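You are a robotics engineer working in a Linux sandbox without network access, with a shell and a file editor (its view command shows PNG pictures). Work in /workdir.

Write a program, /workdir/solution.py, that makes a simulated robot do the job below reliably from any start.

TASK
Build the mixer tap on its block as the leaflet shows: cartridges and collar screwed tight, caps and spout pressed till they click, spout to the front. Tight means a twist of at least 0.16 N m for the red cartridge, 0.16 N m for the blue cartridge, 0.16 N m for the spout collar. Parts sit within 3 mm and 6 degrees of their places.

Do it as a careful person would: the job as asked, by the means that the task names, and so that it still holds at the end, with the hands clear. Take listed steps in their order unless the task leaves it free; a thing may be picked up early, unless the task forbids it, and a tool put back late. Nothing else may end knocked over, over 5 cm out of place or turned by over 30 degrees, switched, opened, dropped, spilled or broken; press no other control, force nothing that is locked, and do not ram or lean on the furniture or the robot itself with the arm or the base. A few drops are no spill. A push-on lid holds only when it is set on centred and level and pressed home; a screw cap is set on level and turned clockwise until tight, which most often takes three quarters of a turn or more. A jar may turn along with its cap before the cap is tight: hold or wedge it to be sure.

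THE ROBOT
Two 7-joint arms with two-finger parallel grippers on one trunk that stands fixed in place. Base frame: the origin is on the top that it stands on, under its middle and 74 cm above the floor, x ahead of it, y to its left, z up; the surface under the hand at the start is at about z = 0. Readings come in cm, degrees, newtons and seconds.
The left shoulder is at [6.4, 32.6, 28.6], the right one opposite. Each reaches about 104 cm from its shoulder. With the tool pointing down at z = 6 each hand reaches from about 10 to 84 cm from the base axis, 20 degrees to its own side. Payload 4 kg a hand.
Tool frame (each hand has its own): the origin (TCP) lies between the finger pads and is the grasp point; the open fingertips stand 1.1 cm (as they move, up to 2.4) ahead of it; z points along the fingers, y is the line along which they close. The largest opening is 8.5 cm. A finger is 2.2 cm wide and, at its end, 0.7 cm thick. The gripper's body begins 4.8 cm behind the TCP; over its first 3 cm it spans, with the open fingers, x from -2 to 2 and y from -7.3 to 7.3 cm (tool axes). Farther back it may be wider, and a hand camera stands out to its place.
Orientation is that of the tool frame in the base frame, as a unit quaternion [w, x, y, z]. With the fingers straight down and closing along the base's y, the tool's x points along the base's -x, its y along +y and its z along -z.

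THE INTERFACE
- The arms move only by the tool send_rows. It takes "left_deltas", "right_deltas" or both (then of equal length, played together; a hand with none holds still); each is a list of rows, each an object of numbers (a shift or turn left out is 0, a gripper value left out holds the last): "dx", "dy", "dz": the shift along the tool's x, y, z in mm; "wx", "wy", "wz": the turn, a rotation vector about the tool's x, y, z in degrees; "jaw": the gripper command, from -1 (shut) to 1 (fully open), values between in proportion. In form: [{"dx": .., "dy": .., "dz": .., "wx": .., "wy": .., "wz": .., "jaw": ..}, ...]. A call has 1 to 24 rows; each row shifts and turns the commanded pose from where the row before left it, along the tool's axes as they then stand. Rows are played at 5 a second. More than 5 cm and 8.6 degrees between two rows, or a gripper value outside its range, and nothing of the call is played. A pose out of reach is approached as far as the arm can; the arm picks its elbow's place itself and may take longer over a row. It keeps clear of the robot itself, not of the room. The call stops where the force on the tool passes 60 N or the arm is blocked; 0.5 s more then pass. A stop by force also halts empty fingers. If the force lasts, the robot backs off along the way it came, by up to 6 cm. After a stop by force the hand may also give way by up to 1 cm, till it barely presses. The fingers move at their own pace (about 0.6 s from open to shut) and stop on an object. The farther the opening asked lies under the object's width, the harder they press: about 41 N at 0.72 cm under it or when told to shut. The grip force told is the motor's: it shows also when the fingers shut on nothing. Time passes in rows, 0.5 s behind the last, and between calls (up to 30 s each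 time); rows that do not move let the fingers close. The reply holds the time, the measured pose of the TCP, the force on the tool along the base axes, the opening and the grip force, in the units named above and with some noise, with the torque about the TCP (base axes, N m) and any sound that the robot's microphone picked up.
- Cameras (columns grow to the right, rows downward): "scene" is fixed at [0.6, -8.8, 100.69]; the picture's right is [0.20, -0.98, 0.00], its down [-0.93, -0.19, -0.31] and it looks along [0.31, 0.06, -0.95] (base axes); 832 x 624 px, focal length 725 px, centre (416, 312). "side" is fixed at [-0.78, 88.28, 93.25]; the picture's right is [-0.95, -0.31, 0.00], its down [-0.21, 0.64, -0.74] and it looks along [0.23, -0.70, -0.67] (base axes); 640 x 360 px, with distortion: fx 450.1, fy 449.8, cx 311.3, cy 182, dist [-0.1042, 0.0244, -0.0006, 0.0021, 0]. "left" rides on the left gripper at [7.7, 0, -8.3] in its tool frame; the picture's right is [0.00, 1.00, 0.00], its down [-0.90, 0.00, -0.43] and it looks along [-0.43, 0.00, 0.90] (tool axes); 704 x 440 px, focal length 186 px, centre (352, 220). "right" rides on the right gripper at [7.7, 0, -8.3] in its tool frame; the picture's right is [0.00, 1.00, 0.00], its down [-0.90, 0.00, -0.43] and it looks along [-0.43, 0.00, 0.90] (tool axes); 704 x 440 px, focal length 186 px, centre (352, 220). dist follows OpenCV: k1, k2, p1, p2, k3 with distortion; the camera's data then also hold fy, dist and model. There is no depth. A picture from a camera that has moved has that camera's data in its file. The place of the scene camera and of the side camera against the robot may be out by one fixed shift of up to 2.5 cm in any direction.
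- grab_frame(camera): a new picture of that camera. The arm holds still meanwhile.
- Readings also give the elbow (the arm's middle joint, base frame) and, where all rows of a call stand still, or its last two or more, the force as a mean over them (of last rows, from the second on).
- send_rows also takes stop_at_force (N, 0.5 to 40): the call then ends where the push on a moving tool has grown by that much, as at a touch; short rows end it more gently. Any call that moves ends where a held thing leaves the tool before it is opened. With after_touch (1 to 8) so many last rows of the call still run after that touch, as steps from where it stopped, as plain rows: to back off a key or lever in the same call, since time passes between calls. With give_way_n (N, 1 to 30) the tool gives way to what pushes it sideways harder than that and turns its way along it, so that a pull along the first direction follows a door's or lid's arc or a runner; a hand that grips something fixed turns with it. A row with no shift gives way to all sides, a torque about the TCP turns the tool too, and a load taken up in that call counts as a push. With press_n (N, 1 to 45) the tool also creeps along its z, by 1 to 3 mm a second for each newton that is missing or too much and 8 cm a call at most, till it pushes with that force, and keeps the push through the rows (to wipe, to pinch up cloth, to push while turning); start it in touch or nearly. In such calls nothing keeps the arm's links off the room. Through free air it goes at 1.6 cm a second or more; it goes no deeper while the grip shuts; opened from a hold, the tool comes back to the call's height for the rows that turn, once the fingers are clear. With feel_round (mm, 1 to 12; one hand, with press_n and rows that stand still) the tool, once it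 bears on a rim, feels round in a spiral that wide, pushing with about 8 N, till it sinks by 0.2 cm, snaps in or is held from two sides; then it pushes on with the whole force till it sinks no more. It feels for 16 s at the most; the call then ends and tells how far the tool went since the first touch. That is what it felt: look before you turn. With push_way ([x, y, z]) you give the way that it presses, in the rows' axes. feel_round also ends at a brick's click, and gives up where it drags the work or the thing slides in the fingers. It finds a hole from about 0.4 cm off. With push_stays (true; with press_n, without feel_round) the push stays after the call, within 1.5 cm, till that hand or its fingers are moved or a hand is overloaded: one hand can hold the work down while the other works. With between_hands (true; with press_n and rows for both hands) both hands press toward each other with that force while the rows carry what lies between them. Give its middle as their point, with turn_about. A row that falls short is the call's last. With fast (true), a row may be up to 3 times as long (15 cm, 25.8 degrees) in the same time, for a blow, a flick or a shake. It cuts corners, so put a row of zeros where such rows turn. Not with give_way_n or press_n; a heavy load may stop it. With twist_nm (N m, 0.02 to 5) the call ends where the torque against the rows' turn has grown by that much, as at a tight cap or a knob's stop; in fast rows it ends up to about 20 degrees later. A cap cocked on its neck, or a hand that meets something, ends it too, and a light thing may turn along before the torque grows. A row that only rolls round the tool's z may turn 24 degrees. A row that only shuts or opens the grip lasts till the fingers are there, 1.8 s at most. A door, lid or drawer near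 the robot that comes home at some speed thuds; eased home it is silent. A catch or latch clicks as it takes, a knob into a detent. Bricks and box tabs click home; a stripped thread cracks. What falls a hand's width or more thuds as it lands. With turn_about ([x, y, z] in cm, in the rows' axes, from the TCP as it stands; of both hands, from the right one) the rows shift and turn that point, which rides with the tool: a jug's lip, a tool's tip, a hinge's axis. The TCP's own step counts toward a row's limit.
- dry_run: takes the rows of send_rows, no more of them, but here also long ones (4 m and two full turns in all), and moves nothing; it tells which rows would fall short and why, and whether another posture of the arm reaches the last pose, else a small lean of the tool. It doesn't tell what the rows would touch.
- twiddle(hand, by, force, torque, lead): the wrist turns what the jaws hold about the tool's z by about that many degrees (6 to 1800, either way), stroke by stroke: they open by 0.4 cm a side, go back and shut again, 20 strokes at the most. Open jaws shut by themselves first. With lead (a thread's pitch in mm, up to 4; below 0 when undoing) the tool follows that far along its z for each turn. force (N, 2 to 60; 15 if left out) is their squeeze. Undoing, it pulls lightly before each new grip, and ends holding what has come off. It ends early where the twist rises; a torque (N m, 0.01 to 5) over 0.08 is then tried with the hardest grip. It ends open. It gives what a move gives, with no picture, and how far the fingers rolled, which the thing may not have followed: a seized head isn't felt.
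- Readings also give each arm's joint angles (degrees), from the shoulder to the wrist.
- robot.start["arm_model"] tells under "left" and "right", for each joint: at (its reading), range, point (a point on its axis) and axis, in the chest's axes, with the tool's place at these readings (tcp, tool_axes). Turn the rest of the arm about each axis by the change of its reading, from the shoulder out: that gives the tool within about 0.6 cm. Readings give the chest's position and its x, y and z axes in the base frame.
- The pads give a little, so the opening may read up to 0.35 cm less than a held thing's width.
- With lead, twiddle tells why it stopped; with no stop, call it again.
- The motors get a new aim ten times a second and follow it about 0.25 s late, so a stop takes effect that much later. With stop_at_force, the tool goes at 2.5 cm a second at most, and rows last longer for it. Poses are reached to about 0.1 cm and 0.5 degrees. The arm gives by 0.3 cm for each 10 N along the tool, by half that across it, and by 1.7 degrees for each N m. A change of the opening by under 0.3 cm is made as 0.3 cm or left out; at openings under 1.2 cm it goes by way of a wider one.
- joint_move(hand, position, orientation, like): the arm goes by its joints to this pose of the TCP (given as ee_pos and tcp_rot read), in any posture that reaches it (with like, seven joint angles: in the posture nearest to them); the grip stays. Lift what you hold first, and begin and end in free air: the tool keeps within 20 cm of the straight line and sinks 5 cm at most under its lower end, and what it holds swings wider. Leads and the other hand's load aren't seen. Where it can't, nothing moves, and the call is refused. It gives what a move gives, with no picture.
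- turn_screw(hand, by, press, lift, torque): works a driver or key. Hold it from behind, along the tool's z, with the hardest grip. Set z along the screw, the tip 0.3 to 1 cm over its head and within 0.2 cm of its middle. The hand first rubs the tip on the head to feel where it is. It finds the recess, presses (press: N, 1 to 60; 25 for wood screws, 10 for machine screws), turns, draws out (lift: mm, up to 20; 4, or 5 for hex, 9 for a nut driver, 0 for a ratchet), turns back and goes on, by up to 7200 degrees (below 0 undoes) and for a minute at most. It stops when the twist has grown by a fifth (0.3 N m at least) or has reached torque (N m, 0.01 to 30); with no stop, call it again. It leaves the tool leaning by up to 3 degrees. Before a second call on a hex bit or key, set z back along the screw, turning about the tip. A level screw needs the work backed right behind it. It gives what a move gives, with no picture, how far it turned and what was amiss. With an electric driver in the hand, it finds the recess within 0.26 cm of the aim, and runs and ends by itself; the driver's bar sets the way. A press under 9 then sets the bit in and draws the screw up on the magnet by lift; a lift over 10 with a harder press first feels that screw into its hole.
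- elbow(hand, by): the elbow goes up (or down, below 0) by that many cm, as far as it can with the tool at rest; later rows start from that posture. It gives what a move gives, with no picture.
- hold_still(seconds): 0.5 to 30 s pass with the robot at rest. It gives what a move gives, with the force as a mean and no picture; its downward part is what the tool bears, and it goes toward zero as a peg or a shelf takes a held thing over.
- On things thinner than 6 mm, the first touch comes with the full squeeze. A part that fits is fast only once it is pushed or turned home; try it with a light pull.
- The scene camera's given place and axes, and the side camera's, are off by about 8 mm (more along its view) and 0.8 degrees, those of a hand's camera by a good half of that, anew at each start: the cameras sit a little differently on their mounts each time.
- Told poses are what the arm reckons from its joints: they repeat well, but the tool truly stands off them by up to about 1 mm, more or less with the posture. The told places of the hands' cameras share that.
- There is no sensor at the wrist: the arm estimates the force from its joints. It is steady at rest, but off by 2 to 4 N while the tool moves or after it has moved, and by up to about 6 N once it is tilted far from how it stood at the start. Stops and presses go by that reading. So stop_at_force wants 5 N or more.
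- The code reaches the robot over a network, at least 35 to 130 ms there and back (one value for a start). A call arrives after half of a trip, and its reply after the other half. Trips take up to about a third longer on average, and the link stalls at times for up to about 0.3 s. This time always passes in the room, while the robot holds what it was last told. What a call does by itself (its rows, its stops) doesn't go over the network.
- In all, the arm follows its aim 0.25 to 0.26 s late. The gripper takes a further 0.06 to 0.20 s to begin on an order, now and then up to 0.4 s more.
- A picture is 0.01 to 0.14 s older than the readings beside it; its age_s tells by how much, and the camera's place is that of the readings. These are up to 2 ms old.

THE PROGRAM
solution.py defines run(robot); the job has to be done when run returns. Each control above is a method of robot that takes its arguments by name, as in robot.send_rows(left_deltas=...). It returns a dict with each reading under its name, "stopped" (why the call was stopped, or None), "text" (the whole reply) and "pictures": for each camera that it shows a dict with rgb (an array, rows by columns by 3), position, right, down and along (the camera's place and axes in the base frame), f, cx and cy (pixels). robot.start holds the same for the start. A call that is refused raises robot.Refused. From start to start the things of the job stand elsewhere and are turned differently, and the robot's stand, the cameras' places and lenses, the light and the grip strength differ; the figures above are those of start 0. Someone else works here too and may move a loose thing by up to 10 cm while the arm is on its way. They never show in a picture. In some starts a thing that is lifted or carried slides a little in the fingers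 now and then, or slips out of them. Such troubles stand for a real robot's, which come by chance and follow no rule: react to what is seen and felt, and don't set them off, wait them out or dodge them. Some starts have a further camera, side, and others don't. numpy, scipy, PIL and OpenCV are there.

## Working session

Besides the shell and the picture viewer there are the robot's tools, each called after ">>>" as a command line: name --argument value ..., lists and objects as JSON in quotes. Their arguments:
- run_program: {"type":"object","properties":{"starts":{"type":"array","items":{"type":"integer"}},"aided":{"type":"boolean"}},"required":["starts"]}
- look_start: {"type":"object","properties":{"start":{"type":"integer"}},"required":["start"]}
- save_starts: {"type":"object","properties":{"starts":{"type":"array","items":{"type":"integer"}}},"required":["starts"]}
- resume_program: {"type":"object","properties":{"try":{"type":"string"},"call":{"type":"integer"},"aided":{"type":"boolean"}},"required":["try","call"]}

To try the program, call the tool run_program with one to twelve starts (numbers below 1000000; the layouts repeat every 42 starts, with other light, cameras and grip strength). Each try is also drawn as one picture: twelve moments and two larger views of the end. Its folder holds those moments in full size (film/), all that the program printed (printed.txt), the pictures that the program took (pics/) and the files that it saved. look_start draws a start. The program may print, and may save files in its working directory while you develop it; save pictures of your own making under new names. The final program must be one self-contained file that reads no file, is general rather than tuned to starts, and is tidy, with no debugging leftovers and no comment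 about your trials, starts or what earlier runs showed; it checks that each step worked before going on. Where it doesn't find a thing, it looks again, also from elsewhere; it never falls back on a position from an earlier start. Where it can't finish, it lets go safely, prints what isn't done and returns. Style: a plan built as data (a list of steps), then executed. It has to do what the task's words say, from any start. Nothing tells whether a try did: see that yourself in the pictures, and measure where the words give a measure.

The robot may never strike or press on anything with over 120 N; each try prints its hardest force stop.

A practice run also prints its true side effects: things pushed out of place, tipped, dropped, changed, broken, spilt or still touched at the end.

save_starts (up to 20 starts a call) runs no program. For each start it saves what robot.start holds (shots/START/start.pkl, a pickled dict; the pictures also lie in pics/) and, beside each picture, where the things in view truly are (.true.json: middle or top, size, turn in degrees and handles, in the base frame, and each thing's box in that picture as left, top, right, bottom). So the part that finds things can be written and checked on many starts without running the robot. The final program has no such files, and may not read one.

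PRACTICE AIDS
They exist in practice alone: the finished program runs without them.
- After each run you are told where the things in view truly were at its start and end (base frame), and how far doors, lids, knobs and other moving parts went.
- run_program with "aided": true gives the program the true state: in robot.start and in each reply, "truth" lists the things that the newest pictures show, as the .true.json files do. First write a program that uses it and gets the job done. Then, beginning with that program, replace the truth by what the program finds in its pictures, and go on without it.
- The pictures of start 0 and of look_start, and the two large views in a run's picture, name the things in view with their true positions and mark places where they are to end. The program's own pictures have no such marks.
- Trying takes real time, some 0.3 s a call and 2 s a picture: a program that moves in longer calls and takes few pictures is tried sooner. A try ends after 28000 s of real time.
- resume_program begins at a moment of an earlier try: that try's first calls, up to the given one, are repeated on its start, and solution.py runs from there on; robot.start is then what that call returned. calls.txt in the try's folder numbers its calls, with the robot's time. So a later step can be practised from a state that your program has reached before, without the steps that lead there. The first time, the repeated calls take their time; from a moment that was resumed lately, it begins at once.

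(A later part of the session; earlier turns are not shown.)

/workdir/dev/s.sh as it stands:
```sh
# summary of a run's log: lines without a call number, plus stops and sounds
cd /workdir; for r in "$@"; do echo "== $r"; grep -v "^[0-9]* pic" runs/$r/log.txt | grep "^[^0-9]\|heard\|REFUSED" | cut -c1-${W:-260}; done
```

```bash
cd /workdir && W=150 sh dev/s.sh 031_start9 031_start2 | grep -v "lined up\|sighted\|^take\|^stock\|in hand" | head -100
```

```text
== 031_start9
SURVEYED spout [ 44.99 -32.96   1.  ] 1.94 180 24s
STEP inlet filter red t 138.0 cpu 29
  in bore True 0.42
  FITTED inlet filter [35.4, 0.4, 4.6] tilt 0 yaw 130.0 z [4.0, 5.2] socket [35.42  0.32]
STEP inlet filter blue t 209.7 cpu 32
  pinched
  in bore False 0.18
COAX
  pinched
  pressed top True
  in bore True 0.44
  FITTED inlet filter [19.1, 8.1, 4.6] tilt 0 yaw 78.0 z [4.0, 5.2] socket [19.12  8.17]
STEP valve seal red t 292.1 cpu 35
  pinched
  in bore True 0.31
COAX
  pinched
  pinched
  pressed top True
  in bore True 0.43
  FITTED valve seal [35.4, 0.4, 6.2] tilt 17 yaw 156.0 z [5.3, 7.0] socket [35.38  0.36]
STEP valve seal blue t 408.7 cpu 39
  in bore False 0.19
COAX
  pinched
  pressed top False
  in bore False 0.18
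LOOK AROUND [19.15  8.18  5.2 ]
  FITTED valve seal [19.2, 8.1, 7.2] tilt 51 yaw 155.0 z [5.9, 8.6] socket [19.16  8.16]
STEP spout seal spout t 521.6 cpu 46
  socket True [0.01 0.04] 0.51
  in bore True 0.92
  FITTED spout seal [27.3, 4.3, 5.3] tilt 55 yaw 157.0 z [4.0, 6.6] socket [27.29  4.32]
END t 562.9 cpu 48
== 031_start2
SURVEYED spout [ 40.75 -51.81   1.  ] 1.91 180 11s
STEP inlet filter red t 143.8 cpu 16
  in bore True 0.45
  FITTED inlet filter [21.5, -17.3, 4.6] tilt 0 yaw -121.0 z [4.0, 5.2] socket [ 21.49 -17.28]
STEP inlet filter blue t 207.7 cpu 19
LOOK AROUND [19.27 24.16  1.35]
  pinched
  in bore False 0.15
COAX
  pinched
  pinched
  pinched
  pinched
  pinched
  pinched
RETAKE
TROUBLE in take : the inlet filter is not where it was seen
STEP inlet filter blue t 360.4 cpu 26
RESURVEY 1
RESURVEY 2
TROUBLE in locate : no inlet filter is to be seen
no inlet filter is to be seen
STEP valve seal red t 708.1 cpu 59
  pinched
  in bore False 0.19
COAX
  pinched
  pressed top True
  in bore True 0.28
  FITTED valve seal [21.5, -17.3, 6.2] tilt 78 yaw -78.0 z [4.9, 7.5] socket [ 21.54 -17.25]
STEP valve seal blue t 801.9 cpu 62
  pinched
  in bore False 0.15
COAX
  pinched
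  pinched
  pinched
  pinched
  pinched
  pinched
RETAKE
TROUBLE in coax_in : the valve seal has stayed on the rim
STEP valve seal blue t 960.6 cpu 65
SET DOWN valve seal
  pinched
  in bore False 0.19
COAX
  pinched
  pinched
  pinched
  pinched
  pinched
  pinched
RETAKE
TROUBLE in coax_in : the valve seal has stayed on the rim
STEP valve seal blue t 1114.5 cpu 70
SET DOWN valve seal
  pinched
  in bore False 0.18
COAX
  pinched
  pinched
  pinched
  pinched
```

```bash
cd /workdir && ls && ls dev && wc -l src/*.py && ls -d */ && cat dev/keep.sh dev/mk.sh dev/s.sh dev/f.sh
```

```text
data
dev
pics
runs
shots
solution.py
src
start0
aid.py
arm0.py
base.py
c.py
e1.py
e10.py
e11.py
e12.py
e13.py
e14.py
e2.py
e3.py
e4.py
e5.py
e6.py
e7.py
e8.py
e9.py
ev.py
exp.py
f.sh
f1.py
fake.py
g1.py
g2.py
g3.py
geo.py
k0.py
k1.py
keep.sh
lf.py
lg.sh
lib0.py
lm.sh
logger.py
mats.pkl
mk.sh
mounts.pkl
mounts2.pkl
off.sh
offline.py
oracle.py
ortho.py
out
p1.py
par.sh
s.sh
s1.py
sheet.py
spy.py
st.py
state.py
stations.pkl
sub.py
t1.py
t10.py
t11.py
t12.py
t2.py
t3.py
t4.py
t5.py
t6.py
t7.py
t8.py
t8.sh
t9.py
truths.py
v.py
w.py
wall0.py
walls.pkl
x.py
   107 src/a_geom.py
   338 src/b_vision.py
   159 src/c_station.py
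   101 src/d_parts.py
   159 src/d_search.py
   192 src/e_arm.py
   115 src/f_room.py
   199 src/g_bench.py
   202 src/g_stock.py
   105 src/h_grip.py
   166 src/i_handle.py
   226 src/j_fit.py
    91 src/k_plan.py
  2160 total
data/
dev/
pics/
runs/
shots/
src/
start0/
cd /workdir; for r in "$@"; do mkdir -p data/$r; cp -l runs/$r/pics/*t.png runs/$r/pics/*scene.png data/$r/ 2>/dev/null; done; du -sh data
cd /workdir; cat src/*.py dev/logger.py "$@" > solution.py; python3 -c "import ast;ast.parse(open('solution.py').read())"
# summary of a run's log: lines without a call number, plus stops and sounds
cd /workdir; for r in "$@"; do echo "== $r"; grep -v "^[0-9]* pic" runs/$r/log.txt | grep "^[^0-9]\|heard\|REFUSED" | cut -c1-${W:-260}; done
# f.sh run from to from2 n
sed -n "/$2/,/$3/p" /workdir/runs/$1/log.txt | sed -n "/$4/,\$p" | grep -v " pic " | sed 's/ (right hand)//;s/ (left hand)//;s/the force on the tool changed.*got/TOUCH/;s/send_ //;s/, .push_way.: \[[^]]*\]//;s/stopped in row//;s/ Tz [-0-9.]*//;s/ t [0-9.]*//;s/stop_at_force/saf/;s/ q \[.*\]//;s/(the readings.*stop)//' | cut -c1-${W:-170} | head -$5; echo
```

```bash
cd /workdir && cat src/j_fit.py src/k_plan.py
```

```text
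# ----------------------------------------------------------------------------------------------
# Fitting parts
# ----------------------------------------------------------------------------------------------

LEAD, TIGHT = 1.5, 0.35     # the threads' pitch in mm, and the twist in N m that they are given
FORCES = (8, 18, 28, 37, 45, 52)


@dataclass
class Step:
    part: str
    socket: str
    fit: callable
    enter: float          # the height of the part's foot as it first meets what it goes into or onto,
    rests: float          # when it has gone as far as it goes by itself,
    home: float           # and when it is in place
    spins: tuple = ANY    # the turns against the block in which it may end
    pitches: tuple = (0,)

    def __str__(self):
        return f"{self.part} ({self.socket} socket)"

    @property
    def kind(self):
        return KINDS[self.part]

    @property
    def top(self):
        """The height at which the fingertips bear on the fitted part, or on the rim above it."""
        return max(self.home + (2.72 if self.kind.pieces is CARTRIDGE else self.kind.height), SOCKETS[self.socket][2])

    def place(self, arm, spin, z):
        return arm.block @ Pose(at_height(SOCKETS[self.socket], z), turn(UP, spin))

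    def deepest(self, hold):
        """How low the part's foot can be brought before the fingertips would meet the socket's rim."""
        tips = hold.inverse()([[x, 0, tip_reach(self.kind.width)] for x in (-1.1, 1.1)])[:, 2].min()
        return max(self.home, SOCKETS[self.socket][2] + 0.1 - tips) if self.kind.width < 3.4 else self.home


def seats(bench, arm, step, hold):
    """The turns in which the arm has room to fit a part so held. For a thread: the turns of a whole stroke, in order."""
    low, balls, rim = step.deepest(hold), hand_balls(step.kind.width + 2), arm.block(SOCKETS[step.socket])
    solids = [solid for solid in bench.solids(arm) if isinstance(solid, Slab) or not around(rim, 3)(solid.frame.p)]
    tools = [step.place(arm, spin, low) @ hold.inverse() for spin in step.spins]
    found = []
    for spin, tool, room in zip(step.spins, tools, hand_gaps(tools, balls, near(solids, rim, 40))):
        angles = arm.posture(tool)
        if angles is None or angles[2] and step.fit is screw_on:
            continue
        if (room > 0.3 and arm.posture(tool.shifted((step.enter - low + 7) * UP)) is not None
                and gaps(arm_balls(arm, angles, WRIST), solids).min() > 1):
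            found.append((angles[6], spin, room))
    if step.fit is not screw_on:
        return [spin for roll, spin, room in sorted(found, key=lambda seat: abs(seat[0] - arm.angles[6]) / 90 + abs(seat[0]) / 120 - min(seat[2], 2))]
    found.sort()
    strokes = [found[k:k + count] for count in range(16, 5, -1) for k in range(len(found) - count + 1)
               if found[k + count - 1][0] - found[k][0] < 10 * count - 5]
    return [spin for _, spin, _ in min(strokes, key=lambda stroke: abs(stroke[0][0] + stroke[-1][0]) - 400 * len(stroke), default=[])]


def check_hold(arm, view):
    """Finds how the part truly sits between the fingers."""
    kind, pose, (x, y, _) = arm.load.kind, view.tool @ arm.hold, view.tool.R.T
    places, shifts = pose.p - np.outer(np.arange(0, min(kind.height, 3.5), 0.25), UP), np.outer(np.arange(-1.2, 1.21, 0.04), x)
    scores = scan(kind.pieces, [view], places, np.tile(pose.R, (len(places), 1, 1)), shifts, spacing=0.15)
    scores[0, norm(shifts) < 0.25] *= 1.5
    slid, cell = np.unravel_index(scores.argmax(), scores.shape)
    found = refine(kind.pieces, Pose(places[slid] + shifts[cell], pose.R), [view], [[*0.15 * x, 0, 0, 0], [*0.03 * y, 0, 0, 0], [0, 0, 0, *y]])
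    if slid or norm(found.p - pose.p) > 0.3 or agreement(kind.pieces, found, [view]) < 0.13:
        raise Trouble(f"the {kind.name} has slid in the fingers")
    arm.hold = Pose(view.tool.inverse()(found.p), arm.hold.R)


def check_socket(bench, arm, step, view):
    """Follows the block, which may have crept under the work on it or been moved."""
    fitted = [piece for part in bench.parts if part.fitted for piece in part.pieces]
    screens = placed(arm.load.kind.pieces, view.tool @ arm.hold) + placed(BODY[1:2], arm.block) + fitted
    block = refine(MARKS, arm.block, [view], (0.2, 0.2, 0, 0, 0, 0.3), screens)
    if agreement(MARKS, block, [view], screens) < 0.25 or norm(block.p - arm.block.p) > 0.35:
        bench.follow_block(arm)
        return False
    rim = offset(*arm.block(SOCKETS[step.socket]))
    if not near(fitted, rim.p + 0.2 * UP, 0.4):
        found = refine([RINGS[step.socket]], rim, [view], (0.2, 0.2, 0, 0, 0, 0), screens, spacing=0.1)
        arm.block = arm.block.shifted(0.5 * (found.p - rim.p))
    return True


def line_up(bench, arm, step):
    """Brings the part to just over its place, and returns the turns that suit it."""
    for _ in range(3):
        spins = seats(bench, arm, step, arm.hold)
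        if not spins:
            break
        bench.go(arm, step.place(arm, spins[0], step.enter + 3) @ arm.hold.inverse())
        view = arm.look()
        if step.kind is not SPOUT:
            check_hold(arm, view)
        if check_socket(bench, arm, step, view):
            unhindered(arm.home_in(step.place(arm, spins[0], step.enter + 0.5) @ arm.hold.inverse()))
            return spins
    raise Trouble(f"the {step.part} can't be brought over its place")


def leave(arm, step, spin):
    let_go(arm, step.place(arm, spin, step.home), fitted=True)


def press_top(arm, step, forces, enough=None, tips=1.2):
    """Presses on the fitted part with the fingertips, harder each time till that is enough; tells whether the part is down."""
    def excess():
        return arm.pose.p[2] - tip_reach(tips) - step.top

    arm.jaws(tips)
    over = at_height(arm.block(SOCKETS[step.socket]), step.top + tip_reach(tips) + step.rests - step.home + 1.5)
    arm.home_in(Pose(over, swing(arm.aim.axis, -UP) @ arm.aim.R))
    arm.feel_down(excess() + 0.4, 0.25)
    for force in forces if excess() > -0.3 else ():
        arm.press(force)
        if enough() if enough else excess() < 0.08:
            break
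    down = -0.3 < excess() < 0.2
    arm.rise(4)
    return down


def lies_in_bore(bench, arm, step):
    """Whether the step's part shows at its depth in the socket. The look also pins the socket down."""
    rim = arm.block(SOCKETS[step.socket])
    views = [view for side in (-2.4, 2.4) for view in bench.look_from([arm], rim + side * arm.block.R[:, 1] + 11 * UP, rim, (0, -15, -30))]
    ring = refine([RINGS[step.socket]], offset(*rim), views, (0.2, 0.2, 0.1, 0, 0, 0), spacing=0.1)
    screens, arm.block = placed([RINGS[step.socket]], ring), arm.block.shifted(0.8 * at_height(ring.p - rim, 0))
    pose = refine(step.kind.pieces, ring.shifted((step.home - rim[2]) * UP), views, (0.1, 0.1, 0.05, 0, 0, 0), screens, (2, 1.5, 1))
    coloured = step.kind.paint in HUES
    return paint_score(step.kind, pose, views, screens) > 0 if coloured else agreement(step.kind.pieces, pose, views, screens) > 0.27


def pinches(arm, kind):
    """Shuts the fingers and opens them again; tells whether they met a part."""
    arm.shut_on(kind)
    met = arm.gripping
    arm.jaws(kind.width + 0.8)
    return met


def coax_in(bench, arm, step):
    """Pinches a part that sits on the socket's rim from several sides, till it stands square and sinks.
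    Then taps on the mouth, which frees one that is cocked inside."""
    hold = straight_hold(step.kind)
    for arm in [each for each in (arm, *bench.working) if seats(bench, each, step, hold)][:1]:
        spins = seats(bench, arm, step, hold)
        for side in (0, 90, 30, 120, 60, 150):
            spin = min(spins, key=lambda spin: abs(wrap(spin - spins[0] - side, 180)))
            tool = step.place(arm, spin, step.deepest(hold)) @ hold.inverse()
            bench.go(arm, tool.shifted(3 * UP))
            arm.jaws(step.kind.width + 2)
            if not arm.feel(tool, 0.35):
                arm.home_in(tool)
            stuck = pinches(arm, step.kind)
            arm.rise(3)
            if side and not stuck:
                break
        if stuck and retake(bench, arm, step, step.enter):
            raise Trouble(f"the {step.part} has stayed on the rim")
        press_top(arm, step, FORCES[:2], tips=step.kind.width - 1.3)


def drop_in(bench, arm, step):
    """Starts the part in the bore and lets it sink."""
    spin = line_up(bench, arm, step)[0]
    part, low = arm.load, step.deepest(arm.hold)
    arm.feel_down(foot(arm) - low, 0.25)
    arm.home_in(step.place(arm, spin, max(low, foot(arm))) @ arm.hold.inverse())
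    arm.jaws(step.kind.width + 0.8)
    stuck = pinches(arm, step.kind)
    leave(arm, step, spin)
    if not lies_in_bore(bench, arm, step) or stuck:
        bench.parts.remove(part)
        coax_in(bench, arm, step)
        if not lies_in_bore(bench, arm, step) and turns_up(bench, step.kind, part.pose.p, SURE):
            raise Trouble(f"the {step.part} has missed the socket")
        bench.parts.append(part)


def press_on(bench, arm, step):
    spin = line_up(bench, arm, step)[0]
    lower_to(arm, step.rests - 0.05, 0.35)
    leave(arm, step, spin)
    if not press_top(arm, step, FORCES):
        raise Lost(f"the {step.part} does not go home")


def click_on(bench, arm, step):
    def clicked():
        return arm.link.clicks > clicks

    spin, clicks = line_up(bench, arm, step)[0], arm.link.clicks
    lower_to(arm, step.home, step.rests - step.home + 0.3)
    for force in FORCES if step.kind is SPOUT else FORCES[1:2]:
        if not clicked():
            arm.press(force)
    leave(arm, step, spin)
    if not clicked() and step.kind is not SPOUT:
        press_top(arm, step, FORCES[2:], clicked)
    if not clicked():
        raise Lost(f"the {step.part} has not clicked")


def screw_on(bench, arm, step):
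    """Turns the part down stroke by stroke, till a fresh grip too finds it tight."""
    spins = line_up(bench, arm, step)
    lower_to(arm, step.home, step.rests - step.home + 0.2)
    start, stroke, tight = arm.aim, 10 * (len(spins) - 1), 0
    for _ in range(2200 // stroke):
        reply = arm.finish(arm.link.call("twiddle", hand=arm.side, by=stroke, torque=TIGHT, lead=LEAD))
        tight = tight + 1 if "torque asked" in reply["text"] else 0
        arm.roll(wrap(bearing(arm.aim.R[:, 0]) - bearing(start.R[:, 0]) + 90) - 90)
        arm.glide(Pose(at_height(start.p, arm.aim.p[2]), start.R))
        if tight == 2:
            break
    leave(arm, step, 0)
    if tight < 2 or not press_top(arm, step, FORCES[:1]):
        raise Lost(f"the {step.part} does not screw down")


# ----------------------------------------------------------------------------------------------
# The plan
# ----------------------------------------------------------------------------------------------

SQUARE, FRONT, LEANING = (0, 90, 180, 270), (-90,), (0, 10, -10, 20, -20)
PLAN = [
    Step("inlet filter", "red", drop_in, 7.2, 4.0, 4.0, pitches=LEANING),
    Step("inlet filter", "blue", drop_in, 7.2, 4.0, 4.0, pitches=LEANING),
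    Step("valve seal", "red", drop_in, 7.2, 5.2, 5.2, pitches=LEANING),
    Step("valve seal", "blue", drop_in, 7.2, 5.2, 5.2, pitches=LEANING),
    Step("red cartridge", "red", screw_on, 7.2, 6.75, 6.35),
    Step("blue cartridge", "blue", screw_on, 7.2, 6.75, 6.35),
    Step("chrome shroud", "red", press_on, 12.2, 4.0, 4.0),
    Step("chrome shroud", "blue", press_on, 12.2, 4.0, 4.0),
    Step("cross handle", "red", press_on, 12.2, 9.6, 9.6, SQUARE),
    Step("cross handle", "blue", press_on, 12.2, 9.6, 9.6, SQUARE),
    Step("red index cap", "red", click_on, 12.2, 11.6, 11.4),
    Step("blue index cap", "blue", click_on, 12.2, 11.6, 11.4),
    Step("spout seal", "spout", drop_in, 6.6, 4.0, 4.0, pitches=LEANING),
    Step("spout bush", "spout", press_on, 6.6, 6.25, 5.0),
    Step("spout collar", "spout", screw_on, 6.6, 5.85, 5.4),
    Step("spout", "spout", click_on, 7.3, 5.15, 4.0, FRONT, (0, 8, -8, 15, -15)),
]


def free_hands(bench):
    """After a mishap: sets down what is still held, and looks for what has fallen. Returns the arm and the place
    of a fall after which the part does not show."""
    for arm in bench.working:
        part, place = arm.load, arm.pose.p
        if part and arm.gripping:
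            arm.rise(max(13.5 - foot(arm), 1) if part.kind is not SPOUT else max(9 - foot(arm), 1))
            set_down(bench, arm, bench.working)
        elif part or arm.opening > NARROW + 0.3:
            arm.load = None
            if part:
                bench.parts.remove(part)
                arm.jaws(part.kind.width + 0.8)
            arm.rise(np.clip(CEILING - place[2], 1, 9))
            arm.jaws(NARROW)
            if part and not turns_up(bench, part.kind, place):
                return arm, place
    return None, None


def attempt(bench, step):
    """A part that has fallen over its socket may have landed on it or in it."""
    arm, place = free_hands(bench)
    if arm and around(place, 4)(bench.block(SOCKETS[step.socket])):
        if step.fit is drop_in:
            coax_in(bench, arm, step)
            if lies_in_bore(bench, arm, step):
                return bench.parts.append(Part(step.kind, step.place(arm, 0, step.home), fitted=True))
        elif retake(bench, arm, step, step.rests):
            return step.fit(bench, arm, step)
    step.fit(bench, fetch(bench, step), step)


def persist(what, action, *arguments):
    for tries_left in reversed(range(10)):
        try:
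            return action(*arguments)
        except Trouble as trouble:
            if isinstance(trouble, Lost) or not tries_left:
                raise
            print(f"{what}: {trouble}; trying again")


def run(robot):
    bench, to_do = Bench(robot), list(PLAN)
    try:
        bench.find_station()
        for arm in sorted(bench.arms, key=lambda arm: middle_of(bench.mats).inverse()(arm.shoulder)[0]):
            persist("getting ready", bench.make_ready, arm)
        for arm in bench.working:
            persist("viewing the block", bench.gauge, arm)
        persist("viewing the mats", survey, bench)
        while to_do:
            persist(to_do[0], attempt, bench, to_do[0])
            to_do.pop(0)
            bench.dead_ends.clear()
        print("The tap is built.")
    except Trouble as trouble:
        print(f"Stopped: {trouble}. Not done:", "; ".join(map(str, to_do)))
        with suppress(Trouble):
            persist("letting go", free_hands, bench)
    for arm in bench.working:
        with suppress(Trouble):
            bench.rest(arm)
```

```bash
cd /workdir && ls runs | tail; sh dev/keep.sh 031_start9 031_start2; cat src/e_arm.py src/h_grip.py
```

```text
025_start7
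025_start9
026_start1
027_start1
028_start1
029_start1
030_start2
030_start9
031_start2
031_start9
1.5G	data


# ----------------------------------------------------------------------------------------------
# The arms
# ----------------------------------------------------------------------------------------------

WIDEST, NARROW = 8.5, 1.5
GIVE = 0.045                # cm by which the arm gives for each newton


def unhindered(reply):
    if reply["stopped"]:
        raise Trouble(f"a move was stopped: {reply['stopped']}")


class Link:
    """The robot, with its newest readings and the number of clicks that it has heard."""

    def __init__(self, robot):
        self.robot, self.readings, self.clicks = robot, robot.start, 0

    def call(self, control, **arguments):
        try:
            reply = getattr(self.robot, control)(**arguments)
        except self.robot.Refused as refusal:
            raise NoWay(f"{control} was refused: {refusal}")
        if "left_ee_pos" in reply:
            self.readings = reply
        self.clicks += any(sound in reply["text"].partition("heard")[2] for sound in ("snap", "click"))
        return reply


class Arm:
    UPPER, FORE, HAND = 42.07, 31.44, 30.95
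    LIMITS = np.array([170, 120, 170, 144.2, 170, 113, 168])

    def __init__(self, link, side):
        self.link, self.side = link, side
        model = link.readings["arm_model"][side]
        self.shoulder = at_height(model["point"][0], 0) + link.readings["chest position"]
        sign = np.sign(model["axis"][0][2])
        self.signs = np.array([sign, 1, -sign, 1, -sign, 1, -sign])
        self.aim = self.pose
        self.mount = self.block = self.load = self.hold = None

    def read(self, name):
        return np.array(self.link.readings[f"{self.side}_{name}"], float)

    @property
    def pose(self):
        return Pose(self.read("ee_pos"), Rotation.from_quat(np.roll(self.read("tcp_rot"), -1)).as_matrix())

    @property
    def opening(self):
        return float(self.read("opening"))

    @property
    def gripping(self):
        return self.read("grasp_force") > 3.5

    @property
    def angles(self):
        return self.read("joint angles") * self.signs

    def posture(self, pose):
        """The joint angles that reach a pose with the elbow on top, or a little aside where the hand can't roll
        far enough; None if it is out of reach."""
        wrist = pose.p - self.HAND * pose.axis - self.shoulder
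        bend = (wrist @ wrist - self.UPPER ** 2 - self.FORE ** 2) / (2 * self.UPPER * self.FORE)
        if abs(bend) > 0.93 or norm(wrist[:2]) < 9:
            return None
        elbow = np.degrees(np.arccos(bend))
        lean = angle_between(wrist, UP) - bearing(self.UPPER * X + self.FORE * heading(elbow))
        for swivel in (0, 18, -18):
            upper = turn(wrist, swivel) @ turn(UP, bearing(wrist)) @ turn(Y, lean)
            angles = np.array([*(ball_joint(upper) if swivel else (bearing(wrist), lean, 0)), elbow,
                               *ball_joint((upper @ turn(Y, elbow)).T @ pose.R @ turn(UP, 180))])
            within = np.abs(angles) < self.LIMITS
            if not within[:6].all() or angles[5] < 8:
                break
            if within[6]:
                return angles
        return None

    def skeleton(self, angles):
        """The elbow, the wrist and the tool's pose for these joint angles."""
        frames = list(itertools.accumulate((turn((UP, Y)[k % 2], a) for k, a in enumerate(angles)), np.matmul))
        elbow = self.shoulder + self.UPPER * frames[1][:, 2]
        wrist = elbow + self.FORE * frames[3][:, 2]
        return elbow, wrist, Pose(wrist + self.HAND * frames[6][:, 2], frames[6] @ turn(UP, 180))

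    def finish(self, reply, goal=None):
        self.aim = self.pose if reply["stopped"] or goal is None or norm(goal.p - self.pose.p) > 0.4 else goal
        if self.load and "left the tool" in (reply["stopped"] or ""):
            raise Trouble(f"the {self.load.kind.name} has slipped")
        return reply

    def swing_to(self, goal, angles=None):
        """Goes by the joints, to end near these angles or else with the elbow on top. A wide swing, which the robot
        would cut short, is made in parts, and so is one that it refuses."""
        angles = self.posture(goal) if angles is None else angles
        midway = (self.angles + angles) / 2
        between = self.skeleton(midway)[2]
        if norm(between.p - (self.pose.p + goal.p) / 2) < 11:
            try:
                return self.finish(self.link.call("joint_move", hand=self.side, position=goal.p.tolist(), like=(angles * self.signs).tolist(),
                                                  orientation=np.roll(Rotation.from_matrix(goal.R).as_quat(), 1).tolist()), goal)
            except NoWay:
                if np.abs(angles - self.angles).max() < 20:
                    raise
        unhindered(self.swing_to(between, midway))
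        return self.swing_to(goal, angles)

    def rows(self, poses):
        rows = []
        for a, b in zip([self.aim, *poses], poses):
            step = a.inverse() @ b
            values = (*(10 * step.p), *np.degrees(cv2.Rodrigues(step.R)[0].ravel()))
            rows.append(dict(zip(("dx", "dy", "dz", "wx", "wy", "wz"), map(float, values))))
        return rows

    def line(self, goal, step=4.5):
        spin = cv2.Rodrigues(goal.R @ self.aim.R.T)[0]
        count = int(max(1, np.ceil(norm(goal.p - self.aim.p) / step), np.ceil(np.degrees(norm(spin.ravel())) / 8.2)))
        return [Pose(self.aim.p + (goal.p - self.aim.p) * t, cv2.Rodrigues(spin * t)[0] @ self.aim.R)
                for t in np.arange(1, count + 1) / count]

    def send(self, rows, goal, **options):
        for k in range(0, len(rows), 24):
            reply = self.link.call("send_rows", **{f"{self.side}_deltas": rows[k:k + 24]}, **options)
            if reply["stopped"]:
                break
        return self.finish(reply, goal)

    def glide(self, goal, step=4.5, **options):
        """Goes in a straight line."""
        return self.send(self.rows(self.line(goal, step)), goal, **options)

    def home_in(self, goal, within=0.04):
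        """Goes in a straight line, and then makes up for what the readings say is still missing sideways."""
        reply = self.glide(goal, 0.5, stop_at_force=14)
        for _ in range(4):
            miss = at_height(goal.p - self.pose.p, 0)
            if reply["stopped"] or norm(miss) < within:
                break
            reply = self.nudge(0.55 * miss)
        return reply

    def nudge(self, by, step=4.5, **options):
        return self.glide(self.aim.shifted(by), step, **options)

    def roll(self, by):
        count = 1 + int(abs(by) / 13)
        return self.send([{"wz": by / count}] * count, self.aim @ level((0, 0), by))

    def rise(self, by):
        """Goes straight up. Fingers that come off a thing they have pressed on may stop the first move."""
        goal = Pose(at_height(self.aim.p, self.pose.p[2] + by), self.aim.R)
        if self.glide(goal, 1.5)["stopped"]:
            unhindered(self.glide(goal, 1.5))

    def feel(self, goal, step=0.2):
        """Goes gently in a straight line, and tells whether it met something. A touch counts once it repeats."""
        touched = np.full(3, np.inf)
        while self.glide(goal, step, stop_at_force=7)["stopped"]:
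            if norm(self.pose.p - goal.p) > norm(touched - goal.p) - 0.12:
                return True
            touched, step = self.pose.p, min(step, 0.2)
        return False

    def feel_down(self, by, step=0.2):
        return self.feel(Pose(at_height(self.aim.p, self.pose.p[2] - by), self.aim.R), step)

    def press(self, force, rows=6, **options):
        reply = self.send([{}] * rows, None, press_n=min(force, 45), push_way=(-UP @ self.aim.R).tolist(), **options)
        if not reply["stopped"] and force > 45:
            reply = self.send(self.rows([self.aim.shifted(GIVE * (45 - force) * UP)]) + [{}] * rows, None)
        if not reply["stopped"]:
            self.aim = self.aim.shifted(-GIVE * max(self.read("contact_force")[2], 0) * UP)

    def jaws(self, opening):
        self.link.call("send_rows", **{f"{self.side}_deltas": [{"jaw": float(np.clip(2 * opening / WIDEST - 1, -1, 1))}]})

    def shut_on(self, kind):
        """Fingers that start late get the order twice."""
        for _ in range(2):
            if not self.gripping:
                self.jaws(kind.width - kind.squeeze)

    def look(self):
        picture = self.link.call("grab_frame", camera=self.side)["pictures"][self.side]
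        return View(picture, self.pose, self.opening, self.mount)


# ----------------------------------------------------------------------------------------------
# Choosing a grip
# ----------------------------------------------------------------------------------------------

@dataclass
class Grip:
    arm: Arm
    tool: Pose            # where the tool stands when the fingers shut
    hold: Pose            # the part's pose in the tool's frame
    opening: float        # with which they come
    way: np.ndarray       # from there to where the hand waits above the part
    cost: float


def ways_to_hold(kind, pitches, for_fitting):
    """Poses of the tool in a part's own frame, each with a cost. For fitting, the fingers leave the part's foot free."""
    low, high = kind.band
    tip = tip_reach(kind.width)
    line = np.linspace(low, high, 21)[:, None] * UP
    asides = (0, -0.35, 0.35, -0.65, 0.65) if kind.round else (0,)
    for pitch, aside, deeper in itertools.product(pitches, asides, (0, -0.2, 0.15, 0.35, 0.7, -0.45, -1.1)):
        axes = tool_axes(0, pitch)
        depth = (high - low) / 2 * abs(np.cos(np.radians(pitch))) + deeper
        tool = Pose((low + high) / 2 * UP - axes @ [aside, 0, tip - depth], axes)
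        x, _, z = tool.inverse()(line).T
        touched = np.mean((np.abs(x) < 1.0) & (z < tip)) * (high - low)
        too_low = low - tool([[-1.1, 0, tip], [1.1, 0, tip]])[:, 2].min()
        if touched > 0.36 and not (for_fitting and too_low > 0.12):
            yield 2 * (1 - touched / (high - low)) + abs(aside) + abs(pitch) / 30 + 0.3 * abs(deeper), tool


def is_ground(solid):
    return isinstance(solid, Slab) and solid.high <= MAT.high and solid.frame.axis[2] > 0.99


def hand_gaps(tools, balls, solids, shift=(0, 0, 0)):
    """The least gap between the hand and the solids, for each pose of the tool."""
    points = balls[:, :3] @ np.array([tool.R.T for tool in tools]) + (np.array([tool.p for tool in tools]) + shift)[:, None]
    return np.min([(solid.distance(points) - balls[:, 3]).min(-1) for solid in solids], axis=0)


def alike(a, b, within):
    return norm((a.p - b.p)[:2]) < within and np.trace(a.R.T @ b.R) > 2.6


def can_leave(bench, arm, tool, solids):
    """Whether the arm has room there, and can rise high enough to carry a part off."""
    for z in np.arange(tool.p[2], max(21, tool.p[2] + 1), 2):
        angles, needed = arm.posture(Pose(at_height(tool.p, z), tool.R)), min(0.3 + 0.1 * (z - tool.p[2]), 0.9)
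        if angles is None or z <= max(15, tool.p[2]) and gaps(arm_balls(arm, angles, WRIST), solids).min() < needed:
            return False
    return not any(alike(tool, goal, 5) for goal in bench.dead_ends)


def grip_options(part, pitches, for_fitting):
    """Poses of the tool on a part, the cheapest first. Those that hold it alike share a number."""
    kind, axis, frames = part.kind, part.pose.axis, [part.pose]
    if kind.round and part.tilt > 3:
        frames = [Pose(part.pose.p, turn(UP, bearing(axis)) @ turn(Y, part.tilt))]
    if kind.reversible and part.tilt > 60:
        frames.append(frames[0] @ Pose(kind.height * UP, turn(X, 180)))
    options = []
    for number, (cost, tool) in enumerate(ways_to_hold(kind, pitches, for_fitting)):
        for frame, spin in itertools.product(frames, kind.spins):
            hold = (level((0, 0), spin) @ tool).inverse()
            pose = frame @ hold.inverse()
            if abs(pose.R[2, 1]) < 0.55 and pose.axis[2] < -0.25:
                blind = kind is SPOUT and spin != 0
                options.append((cost + blind + 1 + pose.axis[2] + 3 * abs(pose.R[2, 1]), pose, hold, (number, 0 if kind.round else spin)))
    return sorted(options, key=lambda option: option[0])


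def choose_grip(bench, arm, part, pitches, for_fitting, suits):
    """The best grip that is clear of everything else and gives a hold that suits, or None."""
    kind, options, verdicts = part.kind, grip_options(part, pitches, for_fitting), {}
    solids = bench.solids(arm, but=part)
    ground = [replace(solid, half=np.add(solid.half, 0.08)) for solid in solids if is_ground(solid)]
    others = near([solid for solid in solids if not is_ground(solid)], part.middle, 30)
    best = (np.inf, None)
    for start in range(0, len(options), 360):
        costs, tools, holds, numbers = zip(*options[start:start + 360])
        if costs[0] > best[0]:
            break
        postures = [arm.posture(tool) if verdicts.get(number, True) else None for tool, number in zip(tools, numbers)]
        able = np.array([angles is not None for angles in postures]) & (hand_gaps(tools, hand_balls(kind.width), ground) > 0.12)
        for margin, slanted in itertools.product((1.3, 0.7), (False, True)):
            ways = kind.headroom * np.array([-tool.axis if slanted else UP for tool in tools])
            balls = hand_balls(kind.width + margin)
            keep, room = np.flatnonzero(able & (hand_gaps(tools, balls, ground) > 0.12)), np.full(len(tools), np.inf)
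            for shifts in (0 * ways, 0.3 * ways, 0.6 * ways, ways, ways + 4 * UP, ways + 9 * UP):
                if len(keep):
                    room[keep] = np.minimum(room[keep], hand_gaps([tools[k] for k in keep], balls, others, shifts[keep]))
                    keep = keep[room[keep] > 0.15]
            for k in keep:
                roll = postures[k][6]
                cost = costs[k] + 1.3 - margin + 0.05 * slanted + 1.5 * max(0, 1 - room[k]) + abs(roll) / 400 + abs(roll - arm.angles[6]) / 1000
                cost += 0.6 * sum(alike(tool, tools[k], 2) for tool in bench.grips_tried)
                if cost < best[0] and numbers[k] not in verdicts:
                    verdicts[numbers[k]] = bool(suits(holds[k]))
                if (cost < best[0] and verdicts[numbers[k]] and gaps(arm_balls(arm, postures[k], WRIST), solids).min() > 0.3
                        and can_leave(bench, arm, tools[k].shifted(ways[k]), solids)):
                    best = cost, Grip(arm, tools[k], holds[k], kind.width + margin, ways[k], cost)
    return best[1]
```

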